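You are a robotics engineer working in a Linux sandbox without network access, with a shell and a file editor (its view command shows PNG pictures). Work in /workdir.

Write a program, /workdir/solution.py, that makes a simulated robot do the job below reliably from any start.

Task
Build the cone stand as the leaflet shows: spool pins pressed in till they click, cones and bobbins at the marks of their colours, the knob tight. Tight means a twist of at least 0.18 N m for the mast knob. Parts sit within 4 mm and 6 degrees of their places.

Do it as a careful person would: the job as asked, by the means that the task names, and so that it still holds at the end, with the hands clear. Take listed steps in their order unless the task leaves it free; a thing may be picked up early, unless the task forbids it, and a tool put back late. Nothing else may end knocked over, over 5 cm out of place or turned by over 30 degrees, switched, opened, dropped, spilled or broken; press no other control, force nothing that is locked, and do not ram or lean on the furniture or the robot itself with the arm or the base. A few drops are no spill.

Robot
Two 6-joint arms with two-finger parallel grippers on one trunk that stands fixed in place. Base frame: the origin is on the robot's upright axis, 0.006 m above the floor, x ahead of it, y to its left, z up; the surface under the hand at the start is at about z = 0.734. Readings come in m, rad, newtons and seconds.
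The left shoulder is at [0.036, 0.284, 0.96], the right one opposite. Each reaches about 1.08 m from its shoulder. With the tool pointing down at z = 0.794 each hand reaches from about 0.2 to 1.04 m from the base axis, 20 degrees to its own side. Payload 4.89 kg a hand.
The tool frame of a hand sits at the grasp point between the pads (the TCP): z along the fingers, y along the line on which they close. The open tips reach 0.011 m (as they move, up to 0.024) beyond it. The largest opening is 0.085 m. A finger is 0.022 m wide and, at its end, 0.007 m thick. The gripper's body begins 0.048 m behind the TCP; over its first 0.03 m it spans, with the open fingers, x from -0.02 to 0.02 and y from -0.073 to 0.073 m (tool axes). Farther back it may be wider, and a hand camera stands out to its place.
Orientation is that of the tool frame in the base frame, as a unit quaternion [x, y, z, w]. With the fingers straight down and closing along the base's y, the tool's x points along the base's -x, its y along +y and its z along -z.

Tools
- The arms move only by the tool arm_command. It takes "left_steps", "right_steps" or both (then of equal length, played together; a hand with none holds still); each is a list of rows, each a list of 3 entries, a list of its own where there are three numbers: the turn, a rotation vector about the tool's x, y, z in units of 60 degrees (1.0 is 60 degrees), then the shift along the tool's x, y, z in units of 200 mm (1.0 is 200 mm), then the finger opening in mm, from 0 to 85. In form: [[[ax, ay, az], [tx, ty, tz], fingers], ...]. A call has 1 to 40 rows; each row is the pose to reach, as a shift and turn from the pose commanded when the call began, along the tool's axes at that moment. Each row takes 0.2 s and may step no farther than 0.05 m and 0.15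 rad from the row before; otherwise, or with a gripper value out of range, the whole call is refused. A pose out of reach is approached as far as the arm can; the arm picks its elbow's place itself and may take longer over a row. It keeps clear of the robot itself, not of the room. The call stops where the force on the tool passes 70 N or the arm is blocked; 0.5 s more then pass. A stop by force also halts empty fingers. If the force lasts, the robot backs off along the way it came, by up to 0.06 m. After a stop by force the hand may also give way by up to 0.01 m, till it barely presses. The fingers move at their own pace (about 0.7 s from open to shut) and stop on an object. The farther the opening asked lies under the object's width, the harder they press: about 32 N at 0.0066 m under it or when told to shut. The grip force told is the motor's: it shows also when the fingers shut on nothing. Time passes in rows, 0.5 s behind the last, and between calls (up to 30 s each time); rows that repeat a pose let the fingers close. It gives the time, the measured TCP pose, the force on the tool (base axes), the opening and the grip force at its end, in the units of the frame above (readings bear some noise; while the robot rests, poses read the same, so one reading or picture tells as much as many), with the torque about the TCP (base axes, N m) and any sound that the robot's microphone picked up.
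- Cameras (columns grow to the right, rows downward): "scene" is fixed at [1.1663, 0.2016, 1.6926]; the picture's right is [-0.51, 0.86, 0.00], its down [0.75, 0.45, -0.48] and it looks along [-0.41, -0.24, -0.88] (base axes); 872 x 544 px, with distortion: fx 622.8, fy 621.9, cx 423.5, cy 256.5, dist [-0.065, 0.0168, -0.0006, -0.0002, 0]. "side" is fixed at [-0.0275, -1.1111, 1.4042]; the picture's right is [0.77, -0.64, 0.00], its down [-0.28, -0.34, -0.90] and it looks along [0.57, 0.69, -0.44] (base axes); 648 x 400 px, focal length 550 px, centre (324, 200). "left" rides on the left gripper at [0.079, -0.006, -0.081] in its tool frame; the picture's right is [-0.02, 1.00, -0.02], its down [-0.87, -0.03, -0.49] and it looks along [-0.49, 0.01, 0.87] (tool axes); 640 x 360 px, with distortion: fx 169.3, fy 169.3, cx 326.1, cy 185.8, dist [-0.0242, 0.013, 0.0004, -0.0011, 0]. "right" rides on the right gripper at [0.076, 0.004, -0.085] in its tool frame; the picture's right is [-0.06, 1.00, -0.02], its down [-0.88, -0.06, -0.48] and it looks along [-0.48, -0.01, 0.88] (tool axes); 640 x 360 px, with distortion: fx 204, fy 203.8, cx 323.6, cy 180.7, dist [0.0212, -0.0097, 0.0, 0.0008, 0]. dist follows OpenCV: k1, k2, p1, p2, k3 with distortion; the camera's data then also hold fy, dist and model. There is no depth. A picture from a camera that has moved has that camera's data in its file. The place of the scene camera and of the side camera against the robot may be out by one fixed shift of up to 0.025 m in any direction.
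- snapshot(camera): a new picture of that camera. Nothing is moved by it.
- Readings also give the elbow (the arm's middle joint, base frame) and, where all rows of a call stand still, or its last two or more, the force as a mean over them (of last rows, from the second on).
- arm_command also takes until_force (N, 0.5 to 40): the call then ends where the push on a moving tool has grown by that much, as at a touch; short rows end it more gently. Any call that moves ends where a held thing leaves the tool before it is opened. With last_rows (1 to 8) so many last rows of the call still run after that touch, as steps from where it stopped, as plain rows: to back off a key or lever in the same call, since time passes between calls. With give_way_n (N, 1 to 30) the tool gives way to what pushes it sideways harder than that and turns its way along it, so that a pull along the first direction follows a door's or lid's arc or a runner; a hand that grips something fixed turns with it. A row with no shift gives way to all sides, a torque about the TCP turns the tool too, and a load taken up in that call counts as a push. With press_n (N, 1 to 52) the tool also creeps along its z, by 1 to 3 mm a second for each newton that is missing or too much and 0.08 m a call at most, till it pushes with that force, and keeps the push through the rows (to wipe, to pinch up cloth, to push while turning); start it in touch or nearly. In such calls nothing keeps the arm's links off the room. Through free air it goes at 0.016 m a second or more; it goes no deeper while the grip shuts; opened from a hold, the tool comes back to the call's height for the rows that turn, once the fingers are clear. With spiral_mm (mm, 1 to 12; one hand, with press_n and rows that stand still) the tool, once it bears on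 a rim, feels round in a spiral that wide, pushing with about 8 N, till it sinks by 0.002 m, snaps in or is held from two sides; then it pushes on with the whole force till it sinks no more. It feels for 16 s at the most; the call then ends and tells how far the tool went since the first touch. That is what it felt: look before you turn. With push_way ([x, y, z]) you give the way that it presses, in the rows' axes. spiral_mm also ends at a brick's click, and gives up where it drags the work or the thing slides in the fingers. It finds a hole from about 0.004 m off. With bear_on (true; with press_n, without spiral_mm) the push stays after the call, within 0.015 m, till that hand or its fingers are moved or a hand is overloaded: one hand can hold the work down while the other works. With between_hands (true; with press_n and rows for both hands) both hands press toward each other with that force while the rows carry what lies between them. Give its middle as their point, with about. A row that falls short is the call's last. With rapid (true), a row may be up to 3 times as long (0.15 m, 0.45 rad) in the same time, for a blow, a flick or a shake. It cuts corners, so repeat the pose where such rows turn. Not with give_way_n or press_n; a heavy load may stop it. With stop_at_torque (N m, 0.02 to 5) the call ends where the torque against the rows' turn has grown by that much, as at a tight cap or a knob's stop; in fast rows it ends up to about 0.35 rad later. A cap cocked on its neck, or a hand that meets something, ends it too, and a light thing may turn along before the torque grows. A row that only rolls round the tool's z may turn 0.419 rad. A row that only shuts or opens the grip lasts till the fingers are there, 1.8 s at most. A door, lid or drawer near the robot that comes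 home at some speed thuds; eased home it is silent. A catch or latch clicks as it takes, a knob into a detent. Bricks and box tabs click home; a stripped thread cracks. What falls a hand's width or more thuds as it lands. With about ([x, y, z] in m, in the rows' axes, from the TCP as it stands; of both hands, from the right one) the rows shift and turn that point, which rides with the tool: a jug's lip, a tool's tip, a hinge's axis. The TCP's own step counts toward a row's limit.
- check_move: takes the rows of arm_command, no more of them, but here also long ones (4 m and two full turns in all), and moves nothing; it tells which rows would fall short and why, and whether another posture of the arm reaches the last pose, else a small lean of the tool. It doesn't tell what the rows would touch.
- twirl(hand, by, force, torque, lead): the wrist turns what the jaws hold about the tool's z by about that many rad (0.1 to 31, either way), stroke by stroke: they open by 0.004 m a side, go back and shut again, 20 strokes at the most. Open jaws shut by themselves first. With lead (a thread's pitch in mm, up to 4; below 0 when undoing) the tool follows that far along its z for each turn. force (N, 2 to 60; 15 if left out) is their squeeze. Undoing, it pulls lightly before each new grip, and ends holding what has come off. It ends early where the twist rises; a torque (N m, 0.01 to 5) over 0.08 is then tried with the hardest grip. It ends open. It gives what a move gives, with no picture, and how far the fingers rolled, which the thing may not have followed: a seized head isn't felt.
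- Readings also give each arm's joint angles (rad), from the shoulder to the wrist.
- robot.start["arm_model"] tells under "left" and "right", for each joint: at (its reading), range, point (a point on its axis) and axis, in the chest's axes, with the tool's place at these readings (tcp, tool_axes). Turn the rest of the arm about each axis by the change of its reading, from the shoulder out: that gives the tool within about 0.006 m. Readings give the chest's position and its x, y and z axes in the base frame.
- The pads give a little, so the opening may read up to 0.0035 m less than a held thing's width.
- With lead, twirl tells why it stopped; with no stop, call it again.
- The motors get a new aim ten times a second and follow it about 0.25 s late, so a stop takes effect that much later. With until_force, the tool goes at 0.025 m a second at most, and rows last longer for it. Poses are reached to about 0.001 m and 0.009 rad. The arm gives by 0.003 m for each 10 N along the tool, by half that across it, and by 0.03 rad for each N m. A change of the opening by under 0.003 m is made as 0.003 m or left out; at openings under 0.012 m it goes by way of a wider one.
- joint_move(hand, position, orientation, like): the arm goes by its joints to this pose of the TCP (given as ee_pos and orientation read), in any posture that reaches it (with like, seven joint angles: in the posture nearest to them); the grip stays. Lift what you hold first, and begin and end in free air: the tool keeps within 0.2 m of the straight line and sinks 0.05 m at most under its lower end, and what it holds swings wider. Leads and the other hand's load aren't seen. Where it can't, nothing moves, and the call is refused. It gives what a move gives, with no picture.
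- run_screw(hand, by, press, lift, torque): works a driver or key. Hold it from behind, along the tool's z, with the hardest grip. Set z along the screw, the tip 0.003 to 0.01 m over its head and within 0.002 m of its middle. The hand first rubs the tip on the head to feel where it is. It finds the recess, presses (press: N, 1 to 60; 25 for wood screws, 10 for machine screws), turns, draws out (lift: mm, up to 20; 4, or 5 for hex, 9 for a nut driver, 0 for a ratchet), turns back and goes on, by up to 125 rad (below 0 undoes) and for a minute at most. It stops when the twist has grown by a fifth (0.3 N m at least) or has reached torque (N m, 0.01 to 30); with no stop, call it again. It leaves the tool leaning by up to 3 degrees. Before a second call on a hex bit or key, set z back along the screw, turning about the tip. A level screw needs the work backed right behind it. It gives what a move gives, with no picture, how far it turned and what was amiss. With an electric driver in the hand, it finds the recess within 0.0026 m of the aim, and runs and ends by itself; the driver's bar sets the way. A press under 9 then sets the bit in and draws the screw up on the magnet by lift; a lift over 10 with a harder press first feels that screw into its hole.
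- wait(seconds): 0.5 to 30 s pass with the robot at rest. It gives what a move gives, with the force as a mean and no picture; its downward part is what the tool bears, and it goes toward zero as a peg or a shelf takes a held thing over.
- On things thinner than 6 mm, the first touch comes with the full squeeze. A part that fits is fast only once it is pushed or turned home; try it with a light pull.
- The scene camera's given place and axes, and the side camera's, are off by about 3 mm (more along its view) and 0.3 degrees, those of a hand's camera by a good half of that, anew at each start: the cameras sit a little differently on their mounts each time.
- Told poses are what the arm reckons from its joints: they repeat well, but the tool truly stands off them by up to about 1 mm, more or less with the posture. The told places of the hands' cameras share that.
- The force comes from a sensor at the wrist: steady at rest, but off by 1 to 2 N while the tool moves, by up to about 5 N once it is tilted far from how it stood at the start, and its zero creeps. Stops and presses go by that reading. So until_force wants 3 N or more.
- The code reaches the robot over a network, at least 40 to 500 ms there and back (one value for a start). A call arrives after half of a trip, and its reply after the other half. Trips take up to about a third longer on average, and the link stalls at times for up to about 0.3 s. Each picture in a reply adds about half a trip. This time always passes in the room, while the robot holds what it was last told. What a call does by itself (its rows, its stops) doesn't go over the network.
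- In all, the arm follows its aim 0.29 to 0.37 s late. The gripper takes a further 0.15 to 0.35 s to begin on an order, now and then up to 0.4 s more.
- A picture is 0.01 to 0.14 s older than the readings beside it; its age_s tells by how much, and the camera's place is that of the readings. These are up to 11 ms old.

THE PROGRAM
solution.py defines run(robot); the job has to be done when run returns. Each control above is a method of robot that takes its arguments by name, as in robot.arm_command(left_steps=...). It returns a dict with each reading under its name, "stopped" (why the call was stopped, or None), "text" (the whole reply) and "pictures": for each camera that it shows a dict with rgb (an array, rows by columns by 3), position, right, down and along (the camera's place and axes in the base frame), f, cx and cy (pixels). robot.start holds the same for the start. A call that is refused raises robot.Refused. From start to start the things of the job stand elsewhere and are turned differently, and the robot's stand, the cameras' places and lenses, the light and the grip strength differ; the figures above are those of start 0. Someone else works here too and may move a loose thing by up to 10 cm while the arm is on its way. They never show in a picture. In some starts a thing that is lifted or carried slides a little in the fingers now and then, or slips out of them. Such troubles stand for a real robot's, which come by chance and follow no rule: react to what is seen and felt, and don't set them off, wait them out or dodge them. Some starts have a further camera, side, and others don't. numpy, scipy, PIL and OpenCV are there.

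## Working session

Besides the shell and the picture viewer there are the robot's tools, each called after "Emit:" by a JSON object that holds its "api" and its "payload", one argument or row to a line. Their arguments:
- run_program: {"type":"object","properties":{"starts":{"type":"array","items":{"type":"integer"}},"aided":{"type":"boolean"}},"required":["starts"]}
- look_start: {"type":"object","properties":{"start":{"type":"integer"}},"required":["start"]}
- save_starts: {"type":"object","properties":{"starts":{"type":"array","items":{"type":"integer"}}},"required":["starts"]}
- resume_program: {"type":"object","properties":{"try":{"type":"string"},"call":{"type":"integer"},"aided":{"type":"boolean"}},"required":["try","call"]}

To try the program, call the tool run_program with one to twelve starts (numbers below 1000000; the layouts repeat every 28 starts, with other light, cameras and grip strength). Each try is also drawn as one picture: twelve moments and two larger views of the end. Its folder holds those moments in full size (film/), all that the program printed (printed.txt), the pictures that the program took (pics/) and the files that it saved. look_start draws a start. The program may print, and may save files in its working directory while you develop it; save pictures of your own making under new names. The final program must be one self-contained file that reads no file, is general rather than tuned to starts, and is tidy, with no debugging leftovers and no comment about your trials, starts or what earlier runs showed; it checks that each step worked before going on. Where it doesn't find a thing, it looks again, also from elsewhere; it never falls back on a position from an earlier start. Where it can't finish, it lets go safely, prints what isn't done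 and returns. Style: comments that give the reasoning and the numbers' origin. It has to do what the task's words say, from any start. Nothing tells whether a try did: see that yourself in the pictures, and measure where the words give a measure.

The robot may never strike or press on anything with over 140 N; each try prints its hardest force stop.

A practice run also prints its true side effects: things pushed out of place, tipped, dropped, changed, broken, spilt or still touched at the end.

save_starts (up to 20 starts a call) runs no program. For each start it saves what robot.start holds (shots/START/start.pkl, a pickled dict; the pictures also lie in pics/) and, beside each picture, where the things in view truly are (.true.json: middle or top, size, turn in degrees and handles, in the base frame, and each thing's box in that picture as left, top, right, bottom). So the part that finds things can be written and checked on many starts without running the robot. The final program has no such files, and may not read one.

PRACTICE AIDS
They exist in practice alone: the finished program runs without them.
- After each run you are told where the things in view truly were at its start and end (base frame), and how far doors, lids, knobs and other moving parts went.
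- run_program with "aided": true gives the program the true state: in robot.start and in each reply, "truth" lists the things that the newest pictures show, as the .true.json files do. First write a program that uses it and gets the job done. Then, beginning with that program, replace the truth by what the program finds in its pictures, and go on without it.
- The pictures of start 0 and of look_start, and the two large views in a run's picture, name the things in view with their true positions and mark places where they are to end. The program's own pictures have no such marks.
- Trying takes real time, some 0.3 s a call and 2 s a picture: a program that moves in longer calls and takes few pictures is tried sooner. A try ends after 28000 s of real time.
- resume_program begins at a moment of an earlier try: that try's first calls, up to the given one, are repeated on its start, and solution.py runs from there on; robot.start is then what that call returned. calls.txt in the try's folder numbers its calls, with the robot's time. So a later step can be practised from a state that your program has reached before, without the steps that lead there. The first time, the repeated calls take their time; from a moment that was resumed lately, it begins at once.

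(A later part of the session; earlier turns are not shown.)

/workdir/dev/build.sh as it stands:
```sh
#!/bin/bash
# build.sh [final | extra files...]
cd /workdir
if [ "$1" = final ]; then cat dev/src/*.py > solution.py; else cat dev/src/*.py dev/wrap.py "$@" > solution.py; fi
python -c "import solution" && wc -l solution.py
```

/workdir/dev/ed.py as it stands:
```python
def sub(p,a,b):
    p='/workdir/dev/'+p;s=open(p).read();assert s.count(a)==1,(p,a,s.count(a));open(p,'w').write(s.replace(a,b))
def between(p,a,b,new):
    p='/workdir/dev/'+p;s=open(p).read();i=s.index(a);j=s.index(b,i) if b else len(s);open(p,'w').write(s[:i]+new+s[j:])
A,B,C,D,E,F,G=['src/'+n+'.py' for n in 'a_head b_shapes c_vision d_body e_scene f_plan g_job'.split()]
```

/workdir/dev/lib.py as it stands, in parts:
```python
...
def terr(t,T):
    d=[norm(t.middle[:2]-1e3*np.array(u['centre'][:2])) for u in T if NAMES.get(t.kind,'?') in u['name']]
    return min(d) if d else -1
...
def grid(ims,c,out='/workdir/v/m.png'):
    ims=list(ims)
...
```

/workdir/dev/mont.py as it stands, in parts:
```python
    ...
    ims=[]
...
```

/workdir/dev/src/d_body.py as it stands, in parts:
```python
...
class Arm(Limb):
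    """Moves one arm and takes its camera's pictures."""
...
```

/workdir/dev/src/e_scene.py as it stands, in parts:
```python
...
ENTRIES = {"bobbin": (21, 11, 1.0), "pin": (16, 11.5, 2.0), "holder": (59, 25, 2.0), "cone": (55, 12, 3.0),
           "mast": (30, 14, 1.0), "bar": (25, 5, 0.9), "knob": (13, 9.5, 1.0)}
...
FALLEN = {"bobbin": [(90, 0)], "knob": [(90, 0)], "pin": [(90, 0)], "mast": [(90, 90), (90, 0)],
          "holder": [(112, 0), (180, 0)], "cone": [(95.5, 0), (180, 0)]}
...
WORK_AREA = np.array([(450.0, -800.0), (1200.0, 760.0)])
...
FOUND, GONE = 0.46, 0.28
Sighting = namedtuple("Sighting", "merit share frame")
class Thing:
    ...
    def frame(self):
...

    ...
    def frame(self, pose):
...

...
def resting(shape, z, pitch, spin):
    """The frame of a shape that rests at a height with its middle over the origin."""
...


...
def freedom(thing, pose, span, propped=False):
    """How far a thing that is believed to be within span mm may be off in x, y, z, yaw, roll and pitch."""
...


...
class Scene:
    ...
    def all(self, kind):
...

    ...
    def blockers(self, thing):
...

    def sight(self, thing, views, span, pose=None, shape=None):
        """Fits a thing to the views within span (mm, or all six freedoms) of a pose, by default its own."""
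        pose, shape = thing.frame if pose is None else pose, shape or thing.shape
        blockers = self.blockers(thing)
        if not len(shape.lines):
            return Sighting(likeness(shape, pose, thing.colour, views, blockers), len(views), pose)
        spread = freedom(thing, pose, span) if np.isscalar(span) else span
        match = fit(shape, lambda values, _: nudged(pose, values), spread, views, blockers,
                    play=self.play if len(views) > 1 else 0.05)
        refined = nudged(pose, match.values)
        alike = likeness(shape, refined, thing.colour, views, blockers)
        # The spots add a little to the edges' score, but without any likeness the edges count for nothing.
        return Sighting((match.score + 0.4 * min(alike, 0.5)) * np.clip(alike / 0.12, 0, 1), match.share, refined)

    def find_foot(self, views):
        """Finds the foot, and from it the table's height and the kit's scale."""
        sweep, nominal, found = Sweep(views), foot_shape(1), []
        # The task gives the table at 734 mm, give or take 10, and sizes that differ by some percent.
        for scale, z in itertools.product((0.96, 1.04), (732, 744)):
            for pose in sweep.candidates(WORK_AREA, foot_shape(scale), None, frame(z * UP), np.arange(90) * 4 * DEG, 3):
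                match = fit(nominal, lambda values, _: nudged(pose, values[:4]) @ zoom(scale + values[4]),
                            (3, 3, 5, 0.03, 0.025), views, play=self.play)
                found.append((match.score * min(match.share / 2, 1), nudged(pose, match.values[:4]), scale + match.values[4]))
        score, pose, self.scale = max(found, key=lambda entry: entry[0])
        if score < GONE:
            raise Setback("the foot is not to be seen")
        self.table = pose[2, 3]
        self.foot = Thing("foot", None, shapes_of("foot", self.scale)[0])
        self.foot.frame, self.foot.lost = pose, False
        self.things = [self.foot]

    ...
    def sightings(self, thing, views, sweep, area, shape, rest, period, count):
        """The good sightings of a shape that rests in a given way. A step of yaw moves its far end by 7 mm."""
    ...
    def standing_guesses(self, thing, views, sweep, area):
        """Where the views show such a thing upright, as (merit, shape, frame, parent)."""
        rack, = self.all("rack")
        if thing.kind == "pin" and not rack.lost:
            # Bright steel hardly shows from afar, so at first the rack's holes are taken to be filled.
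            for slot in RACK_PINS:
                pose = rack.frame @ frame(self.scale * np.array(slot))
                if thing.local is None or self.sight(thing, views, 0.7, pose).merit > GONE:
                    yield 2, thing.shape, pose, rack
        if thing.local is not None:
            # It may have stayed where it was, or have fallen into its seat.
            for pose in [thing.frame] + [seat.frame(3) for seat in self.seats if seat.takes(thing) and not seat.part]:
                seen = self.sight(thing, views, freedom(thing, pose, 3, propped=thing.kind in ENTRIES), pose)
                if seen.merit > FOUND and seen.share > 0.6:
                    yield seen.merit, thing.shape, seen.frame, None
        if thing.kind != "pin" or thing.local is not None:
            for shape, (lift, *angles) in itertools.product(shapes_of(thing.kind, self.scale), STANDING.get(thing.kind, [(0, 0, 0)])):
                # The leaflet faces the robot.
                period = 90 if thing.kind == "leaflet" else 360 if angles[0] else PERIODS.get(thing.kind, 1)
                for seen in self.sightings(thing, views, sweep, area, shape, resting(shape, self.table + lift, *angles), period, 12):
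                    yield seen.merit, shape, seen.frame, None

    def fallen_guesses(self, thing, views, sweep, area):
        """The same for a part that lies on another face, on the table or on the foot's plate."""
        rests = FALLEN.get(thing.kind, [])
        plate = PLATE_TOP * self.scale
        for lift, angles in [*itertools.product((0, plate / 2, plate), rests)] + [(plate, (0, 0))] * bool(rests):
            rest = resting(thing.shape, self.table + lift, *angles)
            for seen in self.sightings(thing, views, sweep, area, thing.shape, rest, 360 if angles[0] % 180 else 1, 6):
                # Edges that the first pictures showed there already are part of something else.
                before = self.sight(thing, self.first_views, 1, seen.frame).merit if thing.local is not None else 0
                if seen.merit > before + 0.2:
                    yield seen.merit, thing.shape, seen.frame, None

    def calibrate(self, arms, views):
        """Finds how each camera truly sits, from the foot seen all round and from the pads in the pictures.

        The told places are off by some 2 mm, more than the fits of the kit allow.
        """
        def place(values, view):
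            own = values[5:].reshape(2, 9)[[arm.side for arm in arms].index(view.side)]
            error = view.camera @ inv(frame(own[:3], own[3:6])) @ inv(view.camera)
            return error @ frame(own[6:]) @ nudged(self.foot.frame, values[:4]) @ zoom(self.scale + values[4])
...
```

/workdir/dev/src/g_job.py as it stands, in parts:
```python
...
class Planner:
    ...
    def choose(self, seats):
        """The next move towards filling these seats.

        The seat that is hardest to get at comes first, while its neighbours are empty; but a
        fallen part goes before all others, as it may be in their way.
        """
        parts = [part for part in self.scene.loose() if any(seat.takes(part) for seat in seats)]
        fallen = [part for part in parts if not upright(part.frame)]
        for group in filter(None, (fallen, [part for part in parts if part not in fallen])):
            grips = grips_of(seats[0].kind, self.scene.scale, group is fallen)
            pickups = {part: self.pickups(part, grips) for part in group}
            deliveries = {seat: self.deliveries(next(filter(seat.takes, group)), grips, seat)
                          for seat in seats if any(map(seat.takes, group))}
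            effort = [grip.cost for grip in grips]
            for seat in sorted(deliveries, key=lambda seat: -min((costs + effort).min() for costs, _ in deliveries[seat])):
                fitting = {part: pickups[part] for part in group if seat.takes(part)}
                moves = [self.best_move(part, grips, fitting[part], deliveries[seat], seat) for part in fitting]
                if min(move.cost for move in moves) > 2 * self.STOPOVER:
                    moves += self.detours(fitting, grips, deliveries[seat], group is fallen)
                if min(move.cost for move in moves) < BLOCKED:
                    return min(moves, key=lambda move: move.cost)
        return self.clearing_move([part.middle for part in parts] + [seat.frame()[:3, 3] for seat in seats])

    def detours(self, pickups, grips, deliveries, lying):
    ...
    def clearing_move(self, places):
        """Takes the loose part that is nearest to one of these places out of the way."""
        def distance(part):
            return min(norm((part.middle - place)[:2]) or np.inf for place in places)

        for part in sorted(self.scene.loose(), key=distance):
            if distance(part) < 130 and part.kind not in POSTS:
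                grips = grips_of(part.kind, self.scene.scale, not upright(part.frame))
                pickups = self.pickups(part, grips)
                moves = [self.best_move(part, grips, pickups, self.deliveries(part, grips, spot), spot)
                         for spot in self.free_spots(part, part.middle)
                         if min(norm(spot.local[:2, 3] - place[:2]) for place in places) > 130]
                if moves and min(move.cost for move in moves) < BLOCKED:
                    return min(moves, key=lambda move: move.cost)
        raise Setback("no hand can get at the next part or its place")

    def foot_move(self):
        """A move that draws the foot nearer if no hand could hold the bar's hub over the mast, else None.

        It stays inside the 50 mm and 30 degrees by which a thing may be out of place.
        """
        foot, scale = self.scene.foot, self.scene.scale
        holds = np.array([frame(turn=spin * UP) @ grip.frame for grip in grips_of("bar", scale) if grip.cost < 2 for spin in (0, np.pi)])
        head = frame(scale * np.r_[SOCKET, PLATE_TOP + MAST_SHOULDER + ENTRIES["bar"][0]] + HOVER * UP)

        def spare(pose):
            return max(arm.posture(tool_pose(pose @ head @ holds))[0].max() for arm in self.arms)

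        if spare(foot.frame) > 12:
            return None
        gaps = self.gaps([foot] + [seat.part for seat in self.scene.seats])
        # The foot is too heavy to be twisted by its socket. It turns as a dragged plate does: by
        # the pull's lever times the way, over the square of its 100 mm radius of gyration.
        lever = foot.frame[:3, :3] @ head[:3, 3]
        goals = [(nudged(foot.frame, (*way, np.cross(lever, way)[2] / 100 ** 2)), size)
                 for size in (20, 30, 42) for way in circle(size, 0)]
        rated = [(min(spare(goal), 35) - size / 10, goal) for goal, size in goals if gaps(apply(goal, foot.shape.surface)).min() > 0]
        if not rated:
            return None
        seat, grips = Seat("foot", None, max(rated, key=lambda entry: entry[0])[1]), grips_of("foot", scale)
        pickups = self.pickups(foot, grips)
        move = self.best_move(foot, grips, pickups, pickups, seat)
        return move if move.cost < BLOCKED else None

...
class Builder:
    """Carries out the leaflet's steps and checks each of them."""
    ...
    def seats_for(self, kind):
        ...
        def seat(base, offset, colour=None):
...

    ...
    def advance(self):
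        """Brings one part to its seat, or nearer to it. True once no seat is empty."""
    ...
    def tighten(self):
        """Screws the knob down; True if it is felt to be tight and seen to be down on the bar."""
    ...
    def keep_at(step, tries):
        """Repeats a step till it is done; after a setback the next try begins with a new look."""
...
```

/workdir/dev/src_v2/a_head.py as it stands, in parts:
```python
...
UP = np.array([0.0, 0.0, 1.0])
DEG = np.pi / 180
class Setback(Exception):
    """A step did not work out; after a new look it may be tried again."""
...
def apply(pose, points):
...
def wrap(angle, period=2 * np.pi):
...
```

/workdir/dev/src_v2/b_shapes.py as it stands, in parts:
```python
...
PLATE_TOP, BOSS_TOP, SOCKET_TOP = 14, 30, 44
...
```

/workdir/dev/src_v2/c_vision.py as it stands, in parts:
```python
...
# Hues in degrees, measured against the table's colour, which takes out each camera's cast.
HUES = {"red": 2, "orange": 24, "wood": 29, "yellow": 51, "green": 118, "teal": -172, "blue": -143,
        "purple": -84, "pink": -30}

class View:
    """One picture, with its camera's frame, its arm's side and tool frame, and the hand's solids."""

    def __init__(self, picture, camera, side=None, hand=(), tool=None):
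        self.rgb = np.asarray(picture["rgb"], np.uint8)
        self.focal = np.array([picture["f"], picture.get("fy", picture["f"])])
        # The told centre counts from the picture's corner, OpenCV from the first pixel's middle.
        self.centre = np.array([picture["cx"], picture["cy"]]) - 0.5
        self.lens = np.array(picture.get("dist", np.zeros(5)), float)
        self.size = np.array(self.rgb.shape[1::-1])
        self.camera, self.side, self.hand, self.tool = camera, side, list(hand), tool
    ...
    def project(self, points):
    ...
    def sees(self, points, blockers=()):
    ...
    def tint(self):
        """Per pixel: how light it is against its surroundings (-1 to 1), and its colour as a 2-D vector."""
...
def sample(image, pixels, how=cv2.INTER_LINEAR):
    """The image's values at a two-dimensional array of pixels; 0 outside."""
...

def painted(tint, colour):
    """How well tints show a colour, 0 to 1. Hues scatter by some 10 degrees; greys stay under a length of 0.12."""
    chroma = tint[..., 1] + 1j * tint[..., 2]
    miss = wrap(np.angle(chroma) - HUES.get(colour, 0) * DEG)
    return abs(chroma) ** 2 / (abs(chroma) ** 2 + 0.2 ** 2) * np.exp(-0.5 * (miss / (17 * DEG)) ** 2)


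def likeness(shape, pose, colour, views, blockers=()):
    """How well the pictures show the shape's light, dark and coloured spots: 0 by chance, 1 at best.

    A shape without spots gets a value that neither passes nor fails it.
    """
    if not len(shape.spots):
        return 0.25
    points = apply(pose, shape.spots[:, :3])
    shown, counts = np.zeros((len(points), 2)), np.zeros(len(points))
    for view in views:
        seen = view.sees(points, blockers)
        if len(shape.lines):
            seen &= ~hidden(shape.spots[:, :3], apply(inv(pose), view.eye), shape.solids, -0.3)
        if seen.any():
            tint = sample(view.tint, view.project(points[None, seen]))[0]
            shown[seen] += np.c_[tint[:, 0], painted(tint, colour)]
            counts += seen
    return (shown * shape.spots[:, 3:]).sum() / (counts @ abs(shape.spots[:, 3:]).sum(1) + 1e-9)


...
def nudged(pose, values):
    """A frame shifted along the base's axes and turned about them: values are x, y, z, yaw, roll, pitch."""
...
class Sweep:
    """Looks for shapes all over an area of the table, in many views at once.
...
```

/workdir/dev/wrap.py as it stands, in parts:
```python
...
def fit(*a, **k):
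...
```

```bash
cd /workdir && sleep 150; cat /tmp/bash_jobs.1000/595a76a019ae/stdout | tail -4; cat > /tmp/col.py <<'E'
exec(open('/workdir/dev/lib.py').read())
ims=[]
for f in sorted(glob.glob('/tmp/sv/*.pkl')):
    S,wide,close,T=pickle.load(open(f,'rb'));out=[];row=[]
    bs=[frame(1e3*np.array([*u['centre'][:2],0])+S.table*UP) for u in T if 'bobbin' in u['name']]
    items=[(p,S.all('bobbin')[0].shape) for p in bs[:2]]+[(S.all('knob')[0].frame,S.all('knob')[0].shape)];res=[]
    for p,sh in items:
        V=sorted([v for v in wide if v.sees(apply(p,sh.spots[:24,:3]),S.blockers(S.things[0])[:0]).all()],key=lambda v:norm(v.eye-p[:3,3]))
        t=np.array([sample(v.tint,v.project(apply(p,sh.spots[None,:24,:3])))[0].mean(0) for v in V]);h=np.array([sample(v.tint,v.project(apply(p,[[sh.height*UP]])))[0,0,0] for v in V])
        c=t[:,1]+1j*t[:,2]
        sc=[fit(sh,lambda x,_:nudged(p,x),(1,1),W,(),play=.4).score for W in (V,V[:4])]
        res.append((t[:,0].mean(),'h%4.0f±%2.0f c%.2f t%5.2f hole%5.2f s%.2f/%.2f |'%(np.angle(c.mean())/DEG,np.std(wrap(np.angle(c)-np.angle(c.mean())))/DEG,abs(c).mean(),t[:,0].mean(),h.mean(),*sc)))
    res[:2]=sorted(res[:2])
    print(f[-8:-4],*[r[1] for r in res])
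E
export OMP_NUM_THREADS=1; python /tmp/col.py
```

```text
011_start61 n0  minag 0.58 cpu 90 foot:3 mast:4 red cone:3 yellow cone:3 green cone:3 blue cone:3 bar:4 holder:4 holder:3 holder:3 holder:3 purple bobbin:3 pink bobbin:453
011_start62 n10  minag 0.45 cpu 81 
011_start63 n10  minag 0.56 cpu 78 
011_start64 n10  minag 0.54 cpu 75 
rt28 h -81± 4 c0.55 t-0.51 hole-0.94 s0.73/0.73 | h -36± 9 c0.29 t 0.20 hole-0.78 s0.67/0.71 | h  28± 3 c0.73 t-0.29 hole-0.98 s0.75/0.77 |
rt33 h -81± 4 c0.49 t-0.58 hole-0.92 s0.71/0.71 | h -27± 8 c0.35 t-0.03 hole-0.70 s0.66/0.68 | h  31± 5 c1.01 t-0.64 hole-0.99 s0.75/0.79 |
rt31 h -88± 3 c0.53 t-0.63 hole-0.97 s0.68/0.64 | h -41±18 c0.38 t-0.02 hole-0.83 s0.62/0.67 | h  28± 4 c0.88 t-0.52 hole-0.99 s0.73/0.76 |
rt47 h -82± 4 c0.51 t-0.48 hole-0.93 s0.70/0.69 | h -16±16 c0.48 t 0.10 hole-0.63 s0.57/0.69 | h  26± 5 c0.80 t-0.29 hole-0.99 s0.77/0.79 |
rt52 h -83± 2 c0.53 t-0.46 hole-0.94 s0.70/0.71 | h -28± 4 c0.39 t 0.28 hole-0.71 s0.67/0.73 | h  35± 5 c0.83 t-0.21 hole-0.98 s0.74/0.77 |
rt56 h -85± 4 c0.49 t-0.74 hole-0.98 s0.73/0.74 | h -31± 2 c0.35 t-0.17 hole-0.84 s0.64/0.61 | h  33± 4 c0.96 t-0.64 hole-0.99 s0.78/0.80 |
rt57 h -80± 4 c0.54 t-0.49 hole-0.89 s0.68/0.73 | h -29± 2 c0.39 t 0.21 hole-0.65 s0.67/0.68 | h  27± 3 c0.89 t-0.32 hole-0.98 s0.79/0.80 |
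rt58 h -81± 2 c0.51 t-0.46 hole-0.91 s0.67/0.67 | h -70±20 c0.17 t 0.18 hole-0.70 s0.55/0.57 | h  40± 5 c0.36 t-0.19 hole-0.98 s0.64/0.64 |
rt59 h -86± 4 c0.53 t-0.70 hole-0.97 s0.68/0.66 | h -38±24 c0.43 t-0.14 hole-0.85 s0.63/0.61 | h  30± 4 c0.92 t-0.59 hole-0.99 s0.74/0.77 |
rt60 h -80± 4 c0.50 t-0.69 hole-0.94 s0.72/0.75 | h -26±35 c0.26 t-0.17 hole-0.56 s0.54/0.58 | h  32± 3 c0.66 t-0.42 hole-0.97 s0.71/0.72 |
rt61 h -82± 3 c0.46 t-0.54 hole-0.76 s0.70/0.70 | h -64±25 c0.16 t-0.11 hole-0.23 s0.53/0.50 | h  31± 7 c0.58 t-0.36 hole-0.99 s0.70/0.70 |
rt62 h -82± 4 c0.47 t-0.55 hole-0.93 s0.67/0.67 | h -28±11 c0.28 t 0.04 hole-0.73 s0.64/0.64 | h  34± 5 c0.83 t-0.60 hole-0.99 s0.78/0.78 |
rt63 h -84± 3 c0.50 t-0.60 hole-0.94 s0.70/0.72 | h -33±11 c0.32 t 0.10 hole-0.85 s0.66/0.65 | h  38± 3 c0.78 t-0.49 hole-0.99 s0.74/0.75 |
rt64 h -84± 5 c0.46 t-0.25 hole-0.77 s0.53/0.55 | h -29± 9 c0.29 t-0.15 hole-0.79 s0.63/0.63 | h  27± 4 c0.69 t-0.37 hole-0.95 s0.72/0.77 |
```

```bash
cd /workdir && cat > /tmp/crop.py <<'E'
exec(open('/workdir/dev/lib.py').read())
ims=[]
for s in ('58','60','61','59'):
    S,wide,close,T=pickle.load(open(f'/tmp/sv/011_start{s}.pkl','rb'))
    pu=[t for t in S.all('bobbin') if t.colour=='purple'][0]
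    bs=[1e3*np.array([*u['centre'][:2],0])+(S.table+6)*UP for u in T if 'bobbin' in u['name']];p=max(bs,key=lambda b:norm(b-pu.middle))
    for q in (p,S.all('knob')[0].middle):
        V=sorted([v for v in wide if v.sees(q[None]).all()],key=lambda v:norm(v.eye-q))[:5]
        for v in V:
            u=v.project(q);ims.append(cv2.resize(cv2.getRectSubPix(v.rgb[:,:,::-1].copy(),(36,36),tuple(u)),(120,120),interpolation=cv2.INTER_CUBIC))
        ims+=[0*ims[0]]*(5-len(V))
grid(ims,10)
E
python /tmp/crop.py
```

```text
(no output)
```

View /workdir/v/m.png

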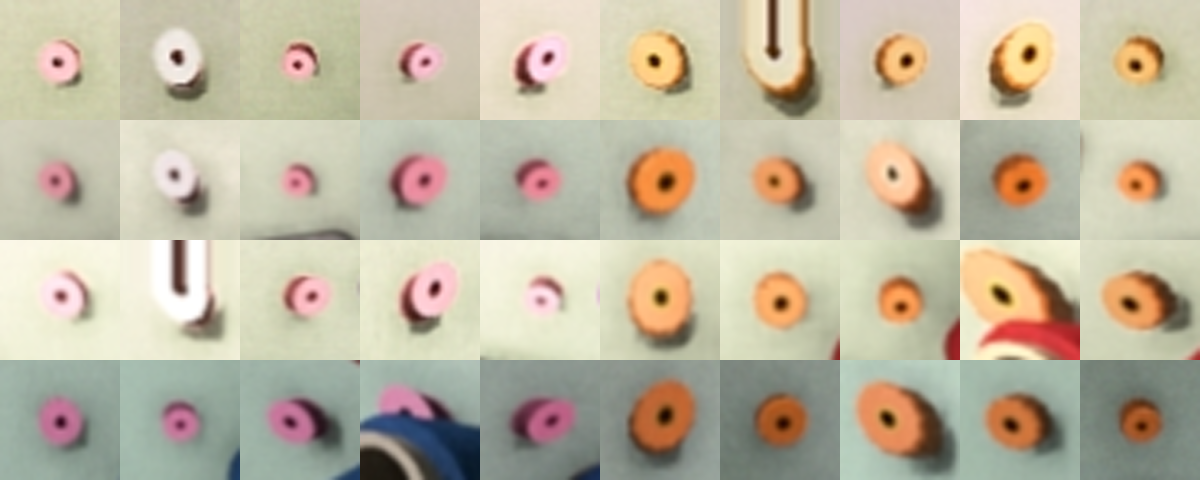

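```bash
cd /workdir && cat > /tmp/e3.py <<'E'
exec(open('/workdir/dev/ed.py').read())
between(C,'HUES = {','\n\nclass View','''HUES = {"red": 2, "orange": 31, "wood": 29, "yellow": 51, "green": 118, "teal": -172, "blue": -143,
        "purple": -84, "pink": -38}
''')
between(C,'def painted(','\n\ndef likeness','''def painted(tint, colour):
    """How well tints show a colour, 0 to 1.

    Hues scatter by some 10 degrees and greys stay under a length of 0.12. Pink fades to a pale lilac in bright light.
    """
    scatter, faint = (28, 0.14) if colour == "pink" else (17, 0.2)
    chroma = tint[..., 1] + 1j * tint[..., 2]
    miss = wrap(np.angle(chroma) - HUES.get(colour, 0) * DEG)
    return abs(chroma) ** 2 / (abs(chroma) ** 2 + faint ** 2) * np.exp(-0.5 * (miss / (scatter * DEG)) ** 2)
''')
between(E,"        # The spots add a little to the edges' score","    def find_foot",'''        # The spots add a little to the edges' score. Without any likeness, as under a glare,
        # clear edges keep a thing from being missed, but are never enough to find it.
        merit = (match.score + 0.4 * min(alike, 0.5)) * np.clip(alike / 0.12, 0, 1)
        return Sighting(max(merit, min(match.score - 0.3, FOUND)), match.share, refined)

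''')
between(E,"        if thing.local is not None:\n            # It may have stayed","        if thing.kind != \"pin\" or thing.local",'''        if thing.local is not None:
            # It may have stayed where it was.
            seen = self.sight(thing, views, freedom(thing, thing.frame, 3, propped=thing.kind in ENTRIES))
            if seen.merit > FOUND and seen.share > 0.6:
                yield seen.merit, thing.shape, seen.frame, None
''')
between(E,"    def fallen_guesses","    def calibrate",'''    def fallen_guesses(self, thing, views, sweep, area):
        """The same for a part that has fallen into a seat, or onto another face on the table or the foot's plate."""
        rests, plate = FALLEN.get(thing.kind, []), PLATE_TOP * self.scale
        poses = [seat.frame(seat.proud) for seat in self.seats if seat.kind == thing.kind and not seat.part]
        found = [self.sight(thing, views, freedom(thing, pose, 2, propped=True), pose) for pose in poses]
        for lift, angles in [*itertools.product((0, plate / 2, plate), rests)] + [(plate, (0, 0))] * bool(rests):
            rest = resting(thing.shape, self.table + lift, *angles)
            found += self.sightings(thing, views, sweep, area, thing.shape, rest, 360 if angles[0] % 180 else 1, 6)
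        for seen in found:
            # Edges that the first pictures showed there already are part of something else.
            before = self.sight(thing, self.first_views, 1, seen.frame).merit if thing.local is not None else 0
            if seen.merit > max(FOUND, before + 0.2):
                yield seen.merit, thing.shape, seen.frame, None

''')
sub(G,'''        return self.clearing_move([part.middle for part in parts] + [seat.frame()[:3, 3] for seat in seats])
''','''        move = self.clearing_move([part.middle for part in parts] + [seat.frame()[:3, 3] for seat in seats])
        if not move:
            # They may not be where they seem to be, so they are looked for anew.
            for part in parts:
                part.lost = True
            raise Setback(f"no hand can get at the next {seats[0].kind} or its place")
        return move
''')
sub(G,'''        raise Setback("no hand can get at the next part or its place")
''','''        return None
''')
sub(G,'"""Takes the loose part that is nearest to one of these places out of the way."""','"""A move that takes the loose part nearest to one of these places out of the way, or None."""')
E
python /tmp/e3.py; cat > /tmp/small.py <<'E'
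exec(open('/workdir/dev/lib.py').read())
from multiprocessing import Pool
def go(f):
    S,wide,close,T=pickle.load(open(f,'rb'));out=[];sw=Sweep(wide);sm=S.things[-3:]
    for t in sm: t.lost=True;t.local=None
    for t in sm:
        g=sorted(S.standing_guesses(t,wide,sw,WORK_AREA),key=lambda e:-e[0])
        if g: t.frame=g[0][2];t.lost=False
        out.append('%s %s e%.0f |'%(t.colour,' '.join('%.2f'%e[0] for i,e in enumerate(g) if not i or norm(e[2]-g[0][2])>8),terr(t,T) if g else -9))
    return f[-8:-4],*out
with Pool(2) as p:
    for x in p.imap(go,sorted(glob.glob('/tmp/sv/*.pkl'))): print(*x)
E
export OMP_NUM_THREADS=1; time python /tmp/small.py
```

```text
rt28 orange 1.06 e-1 | purple 1.05 e1 | pink 0.97 e1 |
rt33 orange 1.09 0.54 0.53 e-1 | purple 1.02 e1 | pink 0.97 e1 |
rt31 orange 1.05 e-1 | purple 1.00 e1 | pink 0.98 e1 |
rt47 orange 1.09 e-1 | purple 1.02 e0 | pink 0.98 e0 |
rt52 orange 1.06 e-1 | purple 1.02 e1 | pink 0.99 e0 |
rt56 orange 1.10 e-1 | purple 1.05 e1 | pink 0.95 e0 |
rt57 orange 1.10 e-1 | purple 1.01 e1 | pink 0.99 e1 |
rt58 orange 0.91 e-1 | purple 0.97 0.72 e0 | pink 0.75 e1 |
rt59 orange 1.06 e-1 | purple 1.00 e1 | pink 0.99 e0 |
rt60 orange 1.03 0.59 e-1 | purple 1.04 e1 | pink 0.89 e1 |
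rt61 orange 1.04 e-1 | purple 1.00 0.70 e3 | pink 0.72 e4 |
rt62 orange 1.09 e-1 | purple 1.00 e1 | pink 0.93 e0 |
rt63 orange 1.05 e-1 | purple 1.02 e1 | pink 0.98 e1 |
rt64 orange 1.04 e-1 | purple 0.87 e1 | pink 0.94 e1 |
real	0m35.326s
user	1m5.159s
sys	0m1.849s
```

```bash
cd /workdir && cat > dev/x_thumb.py <<'E'

def _build(self):
    self.keep_at(self.survey, 3)
    for kind in ('pin', 'mast', 'bar', 'knob'):
        if kind == 'mast': self.keep_at(self.draw_foot_near, 3)
        seats = self.seats_for(kind)
        self.scene.seats += seats
        self.keep_at(self.advance, 8)
    self.keep_at(lambda: self.advance() and self.tighten(), 2)
Builder.build = _build
_feel = Arm.feel
Arm.feel = lambda s, stops, goal, force, pace: force != 24 and _feel(s, stops, goal, force, pace)
E
rm dev/x_knob.py; dev/build.sh dev/x_thumb.py; sed -i 's/-e TIGHT/-e TIGHT -e TWISTS -e THUMB/' dev/sm
```

```text
2162 solution.py
```

Emit:
{"api": "run_program", "payload": {
  "starts": [57,59,58,63],
  "aided": true
}}

```text
start 57: the program ran to its end; ended at 709 s after 272 calls; force stops 0; side effects: none; picture: runs/012_start57/film.png
truly, at the start (base frame, m): cone stand foot middle [0.874, -0.081, 0.758], turned -55.0 degrees; cone holder middle [0.697, -0.258, 0.754], turned -95.0 degrees; thread cone middle [0.943, 0.201, 0.785], turned -90.0 degrees; cone holder middle [0.702, -0.467, 0.754], turned -53.0 degrees; thread cone middle [0.674, 0.129, 0.785], turned -98.0 degrees; cone holder middle [0.659, -0.352, 0.754], turned 13.0 degrees; thread cone middle [0.834, 0.135, 0.785], turned -102.0 degrees; cone holder middle [0.778, -0.337, 0.754], turned -115.0 degrees; thread cone middle [0.838, 0.242, 0.785], turned 95.0 degrees; wound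 bobbin middle [0.662, -0.032, 0.743], turned 162.0 degrees; wound bobbin middle [0.727, -0.145, 0.743], turned -164.0 degrees; guide mast middle [1.005, -0.484, 0.833], turned 113.0 degrees; thread guide bar middle [0.765, 0.392, 0.743], turned -164.0 degrees; spool pin middle [0.942, -0.335, 0.778], turned -167.0 degrees; spool pin middle [0.957, -0.371, 0.778], turned -52.0 degrees; spool pin middle [0.972, -0.407, 0.778], turned -166.0 degrees
truly, at the end (base frame, m): cone stand foot middle [0.874, -0.081, 0.758], turned -55.0 degrees; cone holder middle [0.697, -0.258, 0.754], turned -95.0 degrees; thread cone middle [0.943, 0.201, 0.785], turned -90.0 degrees; cone holder middle [0.702, -0.467, 0.754], turned -53.0 degrees; thread cone middle [0.674, 0.129, 0.785], turned -98.0 degrees; cone holder middle [0.659, -0.352, 0.754], turned 13.0 degrees; thread cone middle [0.834, 0.135, 0.785], turned -102.0 degrees; cone holder middle [0.778, -0.337, 0.754], turned -115.0 degrees; thread cone middle [0.838, 0.242, 0.785], turned 95.0 degrees; wound bobbin middle [0.662, -0.032, 0.743], turned 162.0 degrees; wound bobbin middle [0.727, -0.145, 0.743], turned -164.0 degrees; guide mast middle [0.916, -0.052, 0.842], turned 124.0 degrees; thread guide bar middle [0.916, -0.051, 0.915], turned -57.0 degrees; spool pin middle [0.941, -0.179, 0.794], turned -99.0 degrees; spool pin middle [0.895, -0.112, 0.787], turned 20.0 degrees; spool pin middle [0.851, -0.052, 0.787], turned -124.0 degrees
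Not done: red cone not placed, yellow cone not placed, green cone not placed, blue cone not placed, holder not placed, holder not placed, holder not placed, holder not placed, purple bobbin not placed, pink bobbin not placed

start 59: the program ran to its end; ended at 638 s after 216 calls; force stops 0; side effects: none; picture: runs/012_start59/film.png
truly, at the start (base frame, m): cone stand foot middle [0.867, 0.028, 0.771], turned -91.0 degrees; cone holder middle [0.74, 0.035, 0.766], turned 28.0 degrees; thread cone middle [0.642, 0.23, 0.799], turned -173.0 degrees; cone holder middle [1.077, -0.271, 0.766], turned 173.0 degrees; thread cone middle [0.847, 0.305, 0.799], turned -8.0 degrees; cone holder middle [0.716, -0.313, 0.766], turned 107.0 degrees; thread cone middle [0.917, 0.234, 0.799], turned -88.0 degrees; cone holder middle [0.652, -0.22, 0.766], turned -128.0 degrees; thread cone middle [0.728, 0.176, 0.799], turned -167.0 degrees; wound bobbin middle [0.686, 0.12, 0.754], turned -155.0 degrees; wound bobbin middle [0.63, -0.025, 0.754], turned 176.0 degrees; guide mast middle [0.908, -0.336, 0.85], turned 129.0 degrees; thread guide bar middle [0.68, 0.452, 0.762], turned 40.0 degrees; spool pin middle [0.801, -0.204, 0.792], turned 65.0 degrees; spool pin middle [0.827, -0.236, 0.792], turned -31.0 degrees; spool pin middle [0.852, -0.268, 0.792], turned 103.0 degrees
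truly, at the end (base frame, m): cone stand foot middle [0.867, 0.028, 0.771], turned -91.0 degrees; cone holder middle [0.74, 0.035, 0.766], turned 28.0 degrees; thread cone middle [0.642, 0.23, 0.799], turned -173.0 degrees; cone holder middle [1.077, -0.271, 0.766], turned 173.0 degrees; thread cone middle [0.847, 0.305, 0.799], turned -8.0 degrees; cone holder middle [0.716, -0.313, 0.766], turned 107.0 degrees; thread cone middle [0.917, 0.234, 0.799], turned -88.0 degrees; cone holder middle [0.652, -0.22, 0.766], turned -128.0 degrees; thread cone middle [0.728, 0.176, 0.799], turned -167.0 degrees; wound bobbin middle [0.686, 0.12, 0.754], turned -155.0 degrees; wound bobbin middle [0.63, -0.025, 0.754], turned 176.0 degrees; guide mast middle [0.908, -0.336, 0.85], turned 129.0 degrees; thread guide bar middle [0.68, 0.452, 0.762], turned 40.0 degrees; spool pin middle [0.864, -0.017, 0.808], turned 130.0 degrees; spool pin middle [0.902, 0.204, 0.76], turned 176.0 degrees; spool pin middle [0.83, 0.148, 0.777], turned -53.0 degrees
Setback: the pin is not to be felt in its seat
Setback: the fingers shut to 0 mm on the pin, not to 8
Setback: the pin is not to be felt in its seat
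Setback: the fingers shut to 0 mm on the pin, not to 8
Stopped: the fingers shut to 0 mm on the pin, not to 8
Not done: mast not placed, pin not placed, pin not placed, red cone not placed, yellow cone not placed, green cone not placed, blue cone not placed, bar not placed, holder not placed, holder not placed, holder not placed, holder not placed, knob not placed, purple bobbin not placed, pink bobbin not placed

start 58: the program ran to its end; ended at 524 s after 188 calls; force stops 0; side effects: none; picture: runs/012_start58/film.png
truly, at the start (base frame, m): cone stand foot middle [0.829, 0.042, 0.756], turned -82.0 degrees; cone holder middle [0.774, -0.251, 0.752], turned 58.0 degrees; thread cone middle [0.67, 0.319, 0.782], turned -122.0 degrees; cone holder middle [0.807, -0.35, 0.752], turned -54.0 degrees; thread cone middle [0.92, 0.331, 0.782], turned -60.0 degrees; cone holder middle [0.973, 0.032, 0.752], turned 111.0 degrees; thread cone middle [0.865, 0.242, 0.782], turned 86.0 degrees; cone holder middle [0.677, -0.251, 0.752], turned -43.0 degrees; thread cone middle [0.759, 0.258, 0.782], turned 107.0 degrees; wound bobbin middle [0.702, 0.047, 0.741], turned 44.0 degrees; wound bobbin middle [0.658, 0.148, 0.741], turned 95.0 degrees; guide mast middle [0.917, -0.303, 0.828], turned 100.0 degrees; thread guide bar middle [0.762, 0.513, 0.743], turned -101.0 degrees; spool pin middle [0.89, -0.15, 0.775], turned -65.0 degrees; spool pin middle [0.897, -0.186, 0.775], turned 111.0 degrees; spool pin middle [0.903, -0.223, 0.775], turned -166.0 degrees
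truly, at the end (base frame, m): cone stand foot middle [0.829, 0.042, 0.756], turned -82.0 degrees; cone holder middle [0.774, -0.251, 0.752], turned 58.0 degrees; thread cone middle [0.67, 0.319, 0.782], turned -122.0 degrees; cone holder middle [0.807, -0.35, 0.752], turned -54.0 degrees; thread cone middle [0.92, 0.331, 0.782], turned -60.0 degrees; cone holder middle [0.973, 0.032, 0.752], turned 111.0 degrees; thread cone middle [0.865, 0.242, 0.782], turned 86.0 degrees; cone holder middle [0.677, -0.251, 0.752], turned -43.0 degrees; thread cone middle [0.759, 0.258, 0.782], turned 107.0 degrees; wound bobbin middle [0.702, 0.047, 0.741], turned 44.0 degrees; wound bobbin middle [0.658, 0.148, 0.741], turned 95.0 degrees; guide mast middle [0.917, -0.303, 0.828], turned 100.0 degrees; thread guide bar middle [0.762, 0.513, 0.743], turned -101.0 degrees; spool pin middle [0.822, 0.077, 0.783], turned 97.0 degrees; spool pin middle [0.842, -0.066, 0.783], turned 4.0 degrees; spool pin middle [0.83, 0.123, 0.762], turned 180.0 degrees
Setback: the pink bobbin is not where it was
Setback: the pink bobbin is not where it was
Setback: the pin is not to be felt in its seat
Setback: the pin is not to be felt in its seat
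Stopped: the pin is not to be felt in its seat
Not done: mast not placed, pin not placed, pin not placed, red cone not placed, yellow cone not placed, green cone not placed, blue cone not placed, bar not placed, holder not placed, holder not placed, holder not placed, holder not placed, knob not placed, purple bobbin not placed, pink bobbin not placed

start 63: the program ran to its end; ended at 827 s after 301 calls; force stops 0; side effects: none; picture: runs/012_start63/film.png
truly, at the start (base frame, m): cone stand foot middle [0.811, 0.034, 0.752], turned -91.0 degrees; cone holder middle [0.679, 0.222, 0.748], turned -35.0 degrees; thread cone middle [0.624, 0.333, 0.778], turned 21.0 degrees; cone holder middle [0.707, -0.151, 0.748], turned 129.0 degrees; thread cone middle [0.704, 0.314, 0.778], turned -1.0 degrees; cone holder middle [0.783, -0.203, 0.748], turned -48.0 degrees; thread cone middle [0.812, 0.342, 0.778], turned -51.0 degrees; cone holder middle [0.714, -0.281, 0.748], turned 95.0 degrees; thread cone middle [0.906, 0.305, 0.778], turned -87.0 degrees; wound bobbin middle [0.58, 0.212, 0.737], turned -146.0 degrees; wound bobbin middle [0.652, 0.075, 0.737], turned 26.0 degrees; guide mast middle [0.996, -0.341, 0.824], turned 132.0 degrees; thread guide bar middle [0.81, 0.454, 0.745], turned 175.0 degrees; spool pin middle [0.892, -0.226, 0.771], turned -11.0 degrees; spool pin middle [0.917, -0.253, 0.771], turned 139.0 degrees; spool pin middle [0.942, -0.281, 0.771], turned -8.0 degrees
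truly, at the end (base frame, m): cone stand foot middle [0.811, 0.034, 0.752], turned -91.0 degrees; cone holder middle [0.679, 0.222, 0.748], turned -35.0 degrees; thread cone middle [0.624, 0.333, 0.778], turned 21.0 degrees; cone holder middle [0.707, -0.151, 0.748], turned 129.0 degrees; thread cone middle [0.704, 0.314, 0.778], turned -1.0 degrees; cone holder middle [0.783, -0.203, 0.748], turned -48.0 degrees; thread cone middle [0.812, 0.342, 0.778], turned -51.0 degrees; cone holder middle [0.714, -0.281, 0.748], turned 95.0 degrees; thread cone middle [0.906, 0.305, 0.778], turned -87.0 degrees; wound bobbin middle [0.58, 0.212, 0.737], turned -146.0 degrees; wound bobbin middle [0.652, 0.075, 0.737], turned 26.0 degrees; guide mast middle [0.861, 0.032, 0.833], turned 88.0 degrees; thread guide bar middle [0.861, 0.032, 0.904], turned -93.0 degrees; spool pin middle [0.812, 0.143, 0.779], turned 64.0 degrees; spool pin middle [0.808, -0.003, 0.779], turned -39.0 degrees; spool pin middle [0.806, -0.075, 0.779], turned 54.0 degrees
Setback: the cradle is not where it was
Setback: the cradle is not where it was
Not done: red cone not placed, yellow cone not placed, green cone not placed, blue cone not placed, holder not placed, holder not placed, holder not placed, holder not placed, purple bobbin not placed, pink bobbin not placed
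```

```bash
cd /workdir && dev/lg 012_start57 | sed -n 4,75p | grep -v -e refresh -e '  grip' | cut -c1-170 | head -58
```

```text
[51 118s] things foot [-0.1  0.5 -0.7] tilt 0; leaflet [1058.  -61.  736.]; rack [ 974. -410.  736.]; mast [-0.2  0.7 -0.9] tilt 0; pin [ 15.2 -34.2  -0.9] tilt 0; pin [ 
[51 118s] things bar [-0.1  1.  -0.6] tilt 0; cradle [734. 310. 736.]; holder [ 0.2  0.9 -1. ] tilt 0; holder [ 0.2  0.2 -1. ] tilt 0; holder [-0.2  0.9 -1. ] tilt 0; hol
[51 118s] MOVE right pin cost 0.2 yaw -67 lean 6 grip [-1.  0. 69.] -> foot [ 937. -174.  750.] cpu 94
[54 154s]   cmd {'uf': 7} -  z 0.8108 F [-0.6, -0.6, 0.3] Tz 0.04 w 0.022
[56 157s]   picked w 7.7 of 7.5 merit 0.97 ERR [ 2.6 -3.4 -5.7] tilt 0
[59 167s]   cmd {'uf': 5} TOUCH  z 0.8346 F [-0.7, -0.6, 0.4] Tz 0.02 w 0.0077
[60 168s]   SOUND [-0.    0.   -0.01]
[61 172s]   cmd {'uf': 5} TOUCH  z 0.8268 F [-0.6, -0.3, -3.1] Tz 0.01 w 0.0077
[61 172s]   THREAD pin calls 1 gap 7.6
[64 176s]   confirm pin m0.33 sh0.89 [-0.01 -0.57 -0.56] t0.2 ERR [-3.3  6.  -0.8] tilt 10
[64 176s]   THUMB ERR [-3.3  6.  -0.8] tilt 10
[67 186s]   cmd {'uf': 5} TOUCH  z 0.8477 F [-1.2, 0.3, 0.4] Tz 0.02 w 0.0
[68 190s]   cmd {'uf': 40} TOUCH  z 0.8476 F [-2.7, 1.1, 2.2] Tz 0.0 w 0.0
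[69 192s]   THUMB ok
[69 192s] MOVE right pin cost 0.3 yaw -67 lean 6 grip [-1.  0. 69.] -> foot [ 894. -113.  750.] cpu 97
[73 203s]   cmd {'uf': 7} -  z 0.8106 F [0.6, -0.3, 0.3] Tz 0.02 w 0.022
[75 206s]   picked w 7.7 of 7.5 merit 0.98 ERR [ 2.6 -3.3 -5.7] tilt 0
[78 216s]   cmd {'uf': 5} TOUCH  z 0.8348 F [0.1, -0.3, 0.4] Tz 0.01 w 0.0077
[79 217s]   SOUND [0.01 0.   0.05]
[80 222s]   cmd {'uf': 5} TOUCH  z 0.8244 F [-0.3, -0.3, 0.1] Tz 0.03 w 0.0077
[80 222s]   THREAD pin calls 1 gap 5.0
[83 225s]   confirm pin m0.57 sh0.89 [-0.03 -0.2  -1.16] t0.0 ERR [-0.5  0.4  3.2] tilt 0
[83 225s]   THUMB ERR [-0.5  0.4  3.2] tilt 0
[86 235s]   cmd {'uf': 5} TOUCH  z 0.8504 F [-0.4, -0.7, 0.6] Tz 0.02 w 0.0
[87 240s]   cmd {'uf': 40} TOUCH snap z 0.8469 F [-2.5, -0.8, 3.4] Tz 0.01 w 0.0
[88 242s]   THUMB ok
[88 242s] MOVE right pin cost 0.5 yaw -22 lean 6 grip [-1.  0. 69.] -> foot [850. -51. 750.] cpu 100
[92 252s]   cmd {'uf': 7} -  z 0.8106 F [-0.5, -0.6, 0.0] Tz 0.04 w 0.022
[94 255s]   picked w 7.7 of 7.5 merit 0.92 ERR [  2.4  -4.1 -57.7] tilt 0
[97 265s]   cmd {'uf': 5} TOUCH  z 0.8348 F [-0.6, -1.0, 0.5] Tz 0.01 w 0.0077
[98 267s]   SOUND [ 0.   -0.    0.03]
[99 271s]   cmd {'uf': 5} TOUCH  z 0.825 F [0.3, 0.0, 1.0] Tz 0.01 w 0.0077
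[99 271s]   THREAD pin calls 1 gap 5.6
[102 274s]   confirm pin m0.56 sh0.87 [-0.11  0.26 -1.96] t0.1 ERR [0.4 0.8 2.2] tilt 0
[102 274s]   THUMB ERR [0.4 0.8 2.2] tilt 0
[105 284s]   cmd {'uf': 5} TOUCH  z 0.8514 F [-1.1, -0.6, 0.0] Tz 0.01 w 0.0
[106 289s]   cmd {'uf': 40} TOUCH snap z 0.8465 F [-1.5, -0.4, 3.5] Tz 0.02 w 0.0
[107 291s]   THUMB ok
[107 291s] MOVE right pin cost 0.8 yaw -52 lean 24 grip [-6.  0. 70.] -> foot [807.  10. 750.] cpu 101
[111 301s]   cmd {'uf': 7} -  z 0.8122 F [-1.7, -0.6, 0.2] Tz 0.14 w 0.022
[113 304s]   picked w 7.7 of 7.5 merit 0.99 ERR [  33.8 -231.8  -21.7] tilt 10
[117 316s]   cmd {'uf': 5} TOUCH  z 0.8363 F [-1.4, -1.7, 1.0] Tz 0.06 w 0.0077
[118 317s]   SOUND [ 0.04 -0.    0.1 ]
[119 322s]   cmd {'uf': 5} TOUCH  z 0.8259 F [-0.8, -1.6, 0.3] Tz 0.08 w 0.0077
[119 322s]   THREAD pin calls 1 gap 5.0
[122 325s]   confirm pin m0.55 sh0.90 [-0.04  0.05 -1.51] t0.1 ERR [-43.7  62.2   7.2] tilt 1
[122 325s]   THUMB ERR [-43.7  62.2   7.2] tilt 1
[125 335s]   cmd {'uf': 5} TOUCH  z 0.8512 F [-1.1, -0.6, 0.2] Tz 0.0 w 0.0
[126 340s]   cmd {'uf': 40} TOUCH snap z 0.8465 F [-0.3, -0.9, 3.8] Tz 0.02 w 0.0
[127 342s]   THUMB ok
[127 342s] MOVE right mast cost 0.7 yaw -162 lean -24 grip [  0.   6. 147.] -> foot [916. -51. 750.] cpu 104
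[132 356s]   cmd {'uf': 7} -  z 0.8881 F [-0.9, -1.1, 0.1] Tz 0.04 w 0.0318
[134 360s]   picked w 17.5 of 17.3 merit 0.41 ERR [  0.2  -0.3 -86.9] tilt 0
```

```bash
cd /workdir && for s in 57 63; do dev/lg 012_start$s | grep -e GAUGE -e TWISTS -e 'confirm knob'; done; for s in 58 59 63; do echo == $s; dev/lg 012_start$s | grep -A2 'THUMB ERR' | grep -v '^--' | cut -c1-130; done
```

```text
[170 449s]   confirm knob m0.83 sh1.00 [-0.13 -0.   -0.6 ] t0.0 
[172 452s]   confirm knob m0.80 sh1.00 [-0.12  0.12 -0.66] t0.0 
[184 472s] GAUGE right [914.89 -56.4  950.8    1.36   0.42] [911.39 -47.76 950.55  -0.59   0.42] [-0.05  0.01  0.05  0.09  0.1   0.11]
[266 698s] TWISTS (2.0)| (2.0)| (2.0)| (2.0)| (2.0)| (1.9)| (2.0)| (1.9)| (2.0)| (2.0)| (2.0)| (2.0)| (1.9)| (2.0)| (1.9)| (2.0)| -2 16 13 21 23 25 26 29 35 (0.6)| o-4 30 40 (0.1)| o5
[269 701s]   confirm knob m0.85 sh1.00 [-0.35  0.02  0.94] t0.1 
[193 510s]   confirm knob m0.91 sh1.00 [0.14 0.7  1.51] t0.1 
[195 512s]   confirm knob m0.92 sh1.00 [0.23 0.51 1.75] t0.1 
[207 533s] GAUGE left [858.8   31.52 937.19   0.72   0.1 ] [860.    33.92 936.89  -1.65   0.1 ] [ 0.01  0.02  0.02  0.01  0.   -0.  ]
[298 820s] TWISTS (2.4)| (2.4)| (2.4)| (2.4)| (2.4)| (2.4)| (2.4)| (2.4)| (2.4)| (2.4)| (2.4)| (2.4)| (2.4)| (2.4)| (2.4)| (2.4)| (2.4)| (2.4)| 13 15 17 21 24 27 29 33 (1.4)| o1 14 25 32 32 (0.2)| o0
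[300 821s]   confirm knob m0.90 sh1.00 [ 0.03 -0.17  1.3 ] t0.0 
== 58
[83 219s]   THUMB ERR [-0.2  0.6  3.4] tilt 0
[89 239s]   cmd {'uf': 5} TOUCH  z 0.847 F [0.6, 0.4, -0.4] Tz 0.03 w 0.0
[90 244s]   cmd {'uf': 40} TOUCH snap z 0.8421 F [-0.1, -0.1, 3.7] Tz 0.02 w 0.0
[108 287s]   THUMB ERR [0.  1.1 4.4] tilt 1
[111 297s]   cmd {'uf': 5} TOUCH  z 0.8482 F [0.4, 0.6, 0.9] Tz 0.0 w 0.0
[112 302s]   cmd {'uf': 40} TOUCH snap z 0.8433 F [-0.3, 0.0, 4.1] Tz 0.0 w 0.0
[128 336s]   THUMB ERR [0.2 7.3 0.4] tilt 11
[132 354s]   cmd {'uf': 5} TOUCH  z 0.8441 F [0.3, 0.5, 0.0] Tz 0.01 w 0.0
[133 359s]   cmd {'uf': 40} -  z 0.8119 F [0.0, 1.1, 2.1] Tz 0.03 w 0.0
[180 495s]   THUMB ERR [-17.8  27.3  30.4] tilt 107
[185 516s]   cmd {'uf': 5} -  z 0.8347 F [0.3, 0.0, 0.0] Tz 0.03 w 0.0
[186 517s] SETBACK the pin is not to be felt in its seat
== 59
[64 187s]   THUMB ERR [ 0.   7.2 -1.1] tilt 11
[67 198s]   cmd {'uf': 5} TOUCH  z 0.865 F [0.3, -0.5, 0.9] Tz 0.03 w 0.0
[68 202s]   cmd {'uf': 40} TOUCH  z 0.865 F [-0.3, -0.1, 3.2] Tz 0.0 w 0.0
[92 265s]   THUMB ERR [-36.  -56.8  48.9] tilt 103
[98 289s]   cmd {'uf': 5} -  z 0.8546 F [0.0, -0.4, 0.5] Tz 0.01 w 0.0
[99 290s] SETBACK the pin is not to be felt in its seat
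[143 423s]   THUMB ERR [ 7.   1.2 -2.1] tilt 11
[149 447s]   cmd {'uf': 5} -  z 0.8537 F [0.3, 0.0, 0.0] Tz 0.02 w 0.0
[150 448s] SETBACK the pin is not to be felt in its seat
[196 565s]   THUMB ERR [36.  -0.8 31.9] tilt 106
[202 588s]   cmd {'uf': 5} TOUCH  z 0.8668 F [0.3, -0.5, 0.0] Tz 0.02 w 0.0
[203 593s]   cmd {'uf': 40} TOUCH snap z 0.8622 F [0.2, -0.3, 3.2] Tz 0.02 w 0.0
== 63
[63 172s]   THUMB ERR [-0.3 -0.4 -0.5] tilt 1
[68 193s]   cmd {'uf': 5} TOUCH  z 0.8434 F [0.0, -0.3, 1.0] Tz 0.0 w 0.0
[69 198s]   cmd {'uf': 40} TOUCH snap z 0.8384 F [-1.2, 0.2, 4.8] Tz -0.02 w 0.0
[87 243s]   THUMB ERR [-0.1  0.6  1.5] tilt 0
[90 253s]   cmd {'uf': 5} TOUCH  z 0.8422 F [-0.5, -0.1, 1.4] Tz 0.03 w 0.0
[91 258s]   cmd {'uf': 40} TOUCH snap z 0.8375 F [-1.3, 0.3, 3.3] Tz 0.02 w 0.0
[106 291s]   THUMB ERR [-1.   0.1 -2.5] tilt 0
[109 301s]   cmd {'uf': 5} TOUCH  z 0.8425 F [-0.4, -0.6, 0.2] Tz 0.06 w 0.0
[110 305s]   cmd {'uf': 40} TOUCH snap z 0.8371 F [-1.5, -0.6, 4.1] Tz 0.03 w 0.0
[125 339s]   THUMB ERR [ -3.2 -72.9   6.5] tilt 0
[128 349s]   cmd {'uf': 5} TOUCH  z 0.8413 F [-0.5, 0.0, 0.2] Tz 0.05 w 0.0
[129 354s]   cmd {'uf': 40} TOUCH snap z 0.8371 F [-1.1, -0.6, 3.1] Tz 0.04 w 0.0
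```

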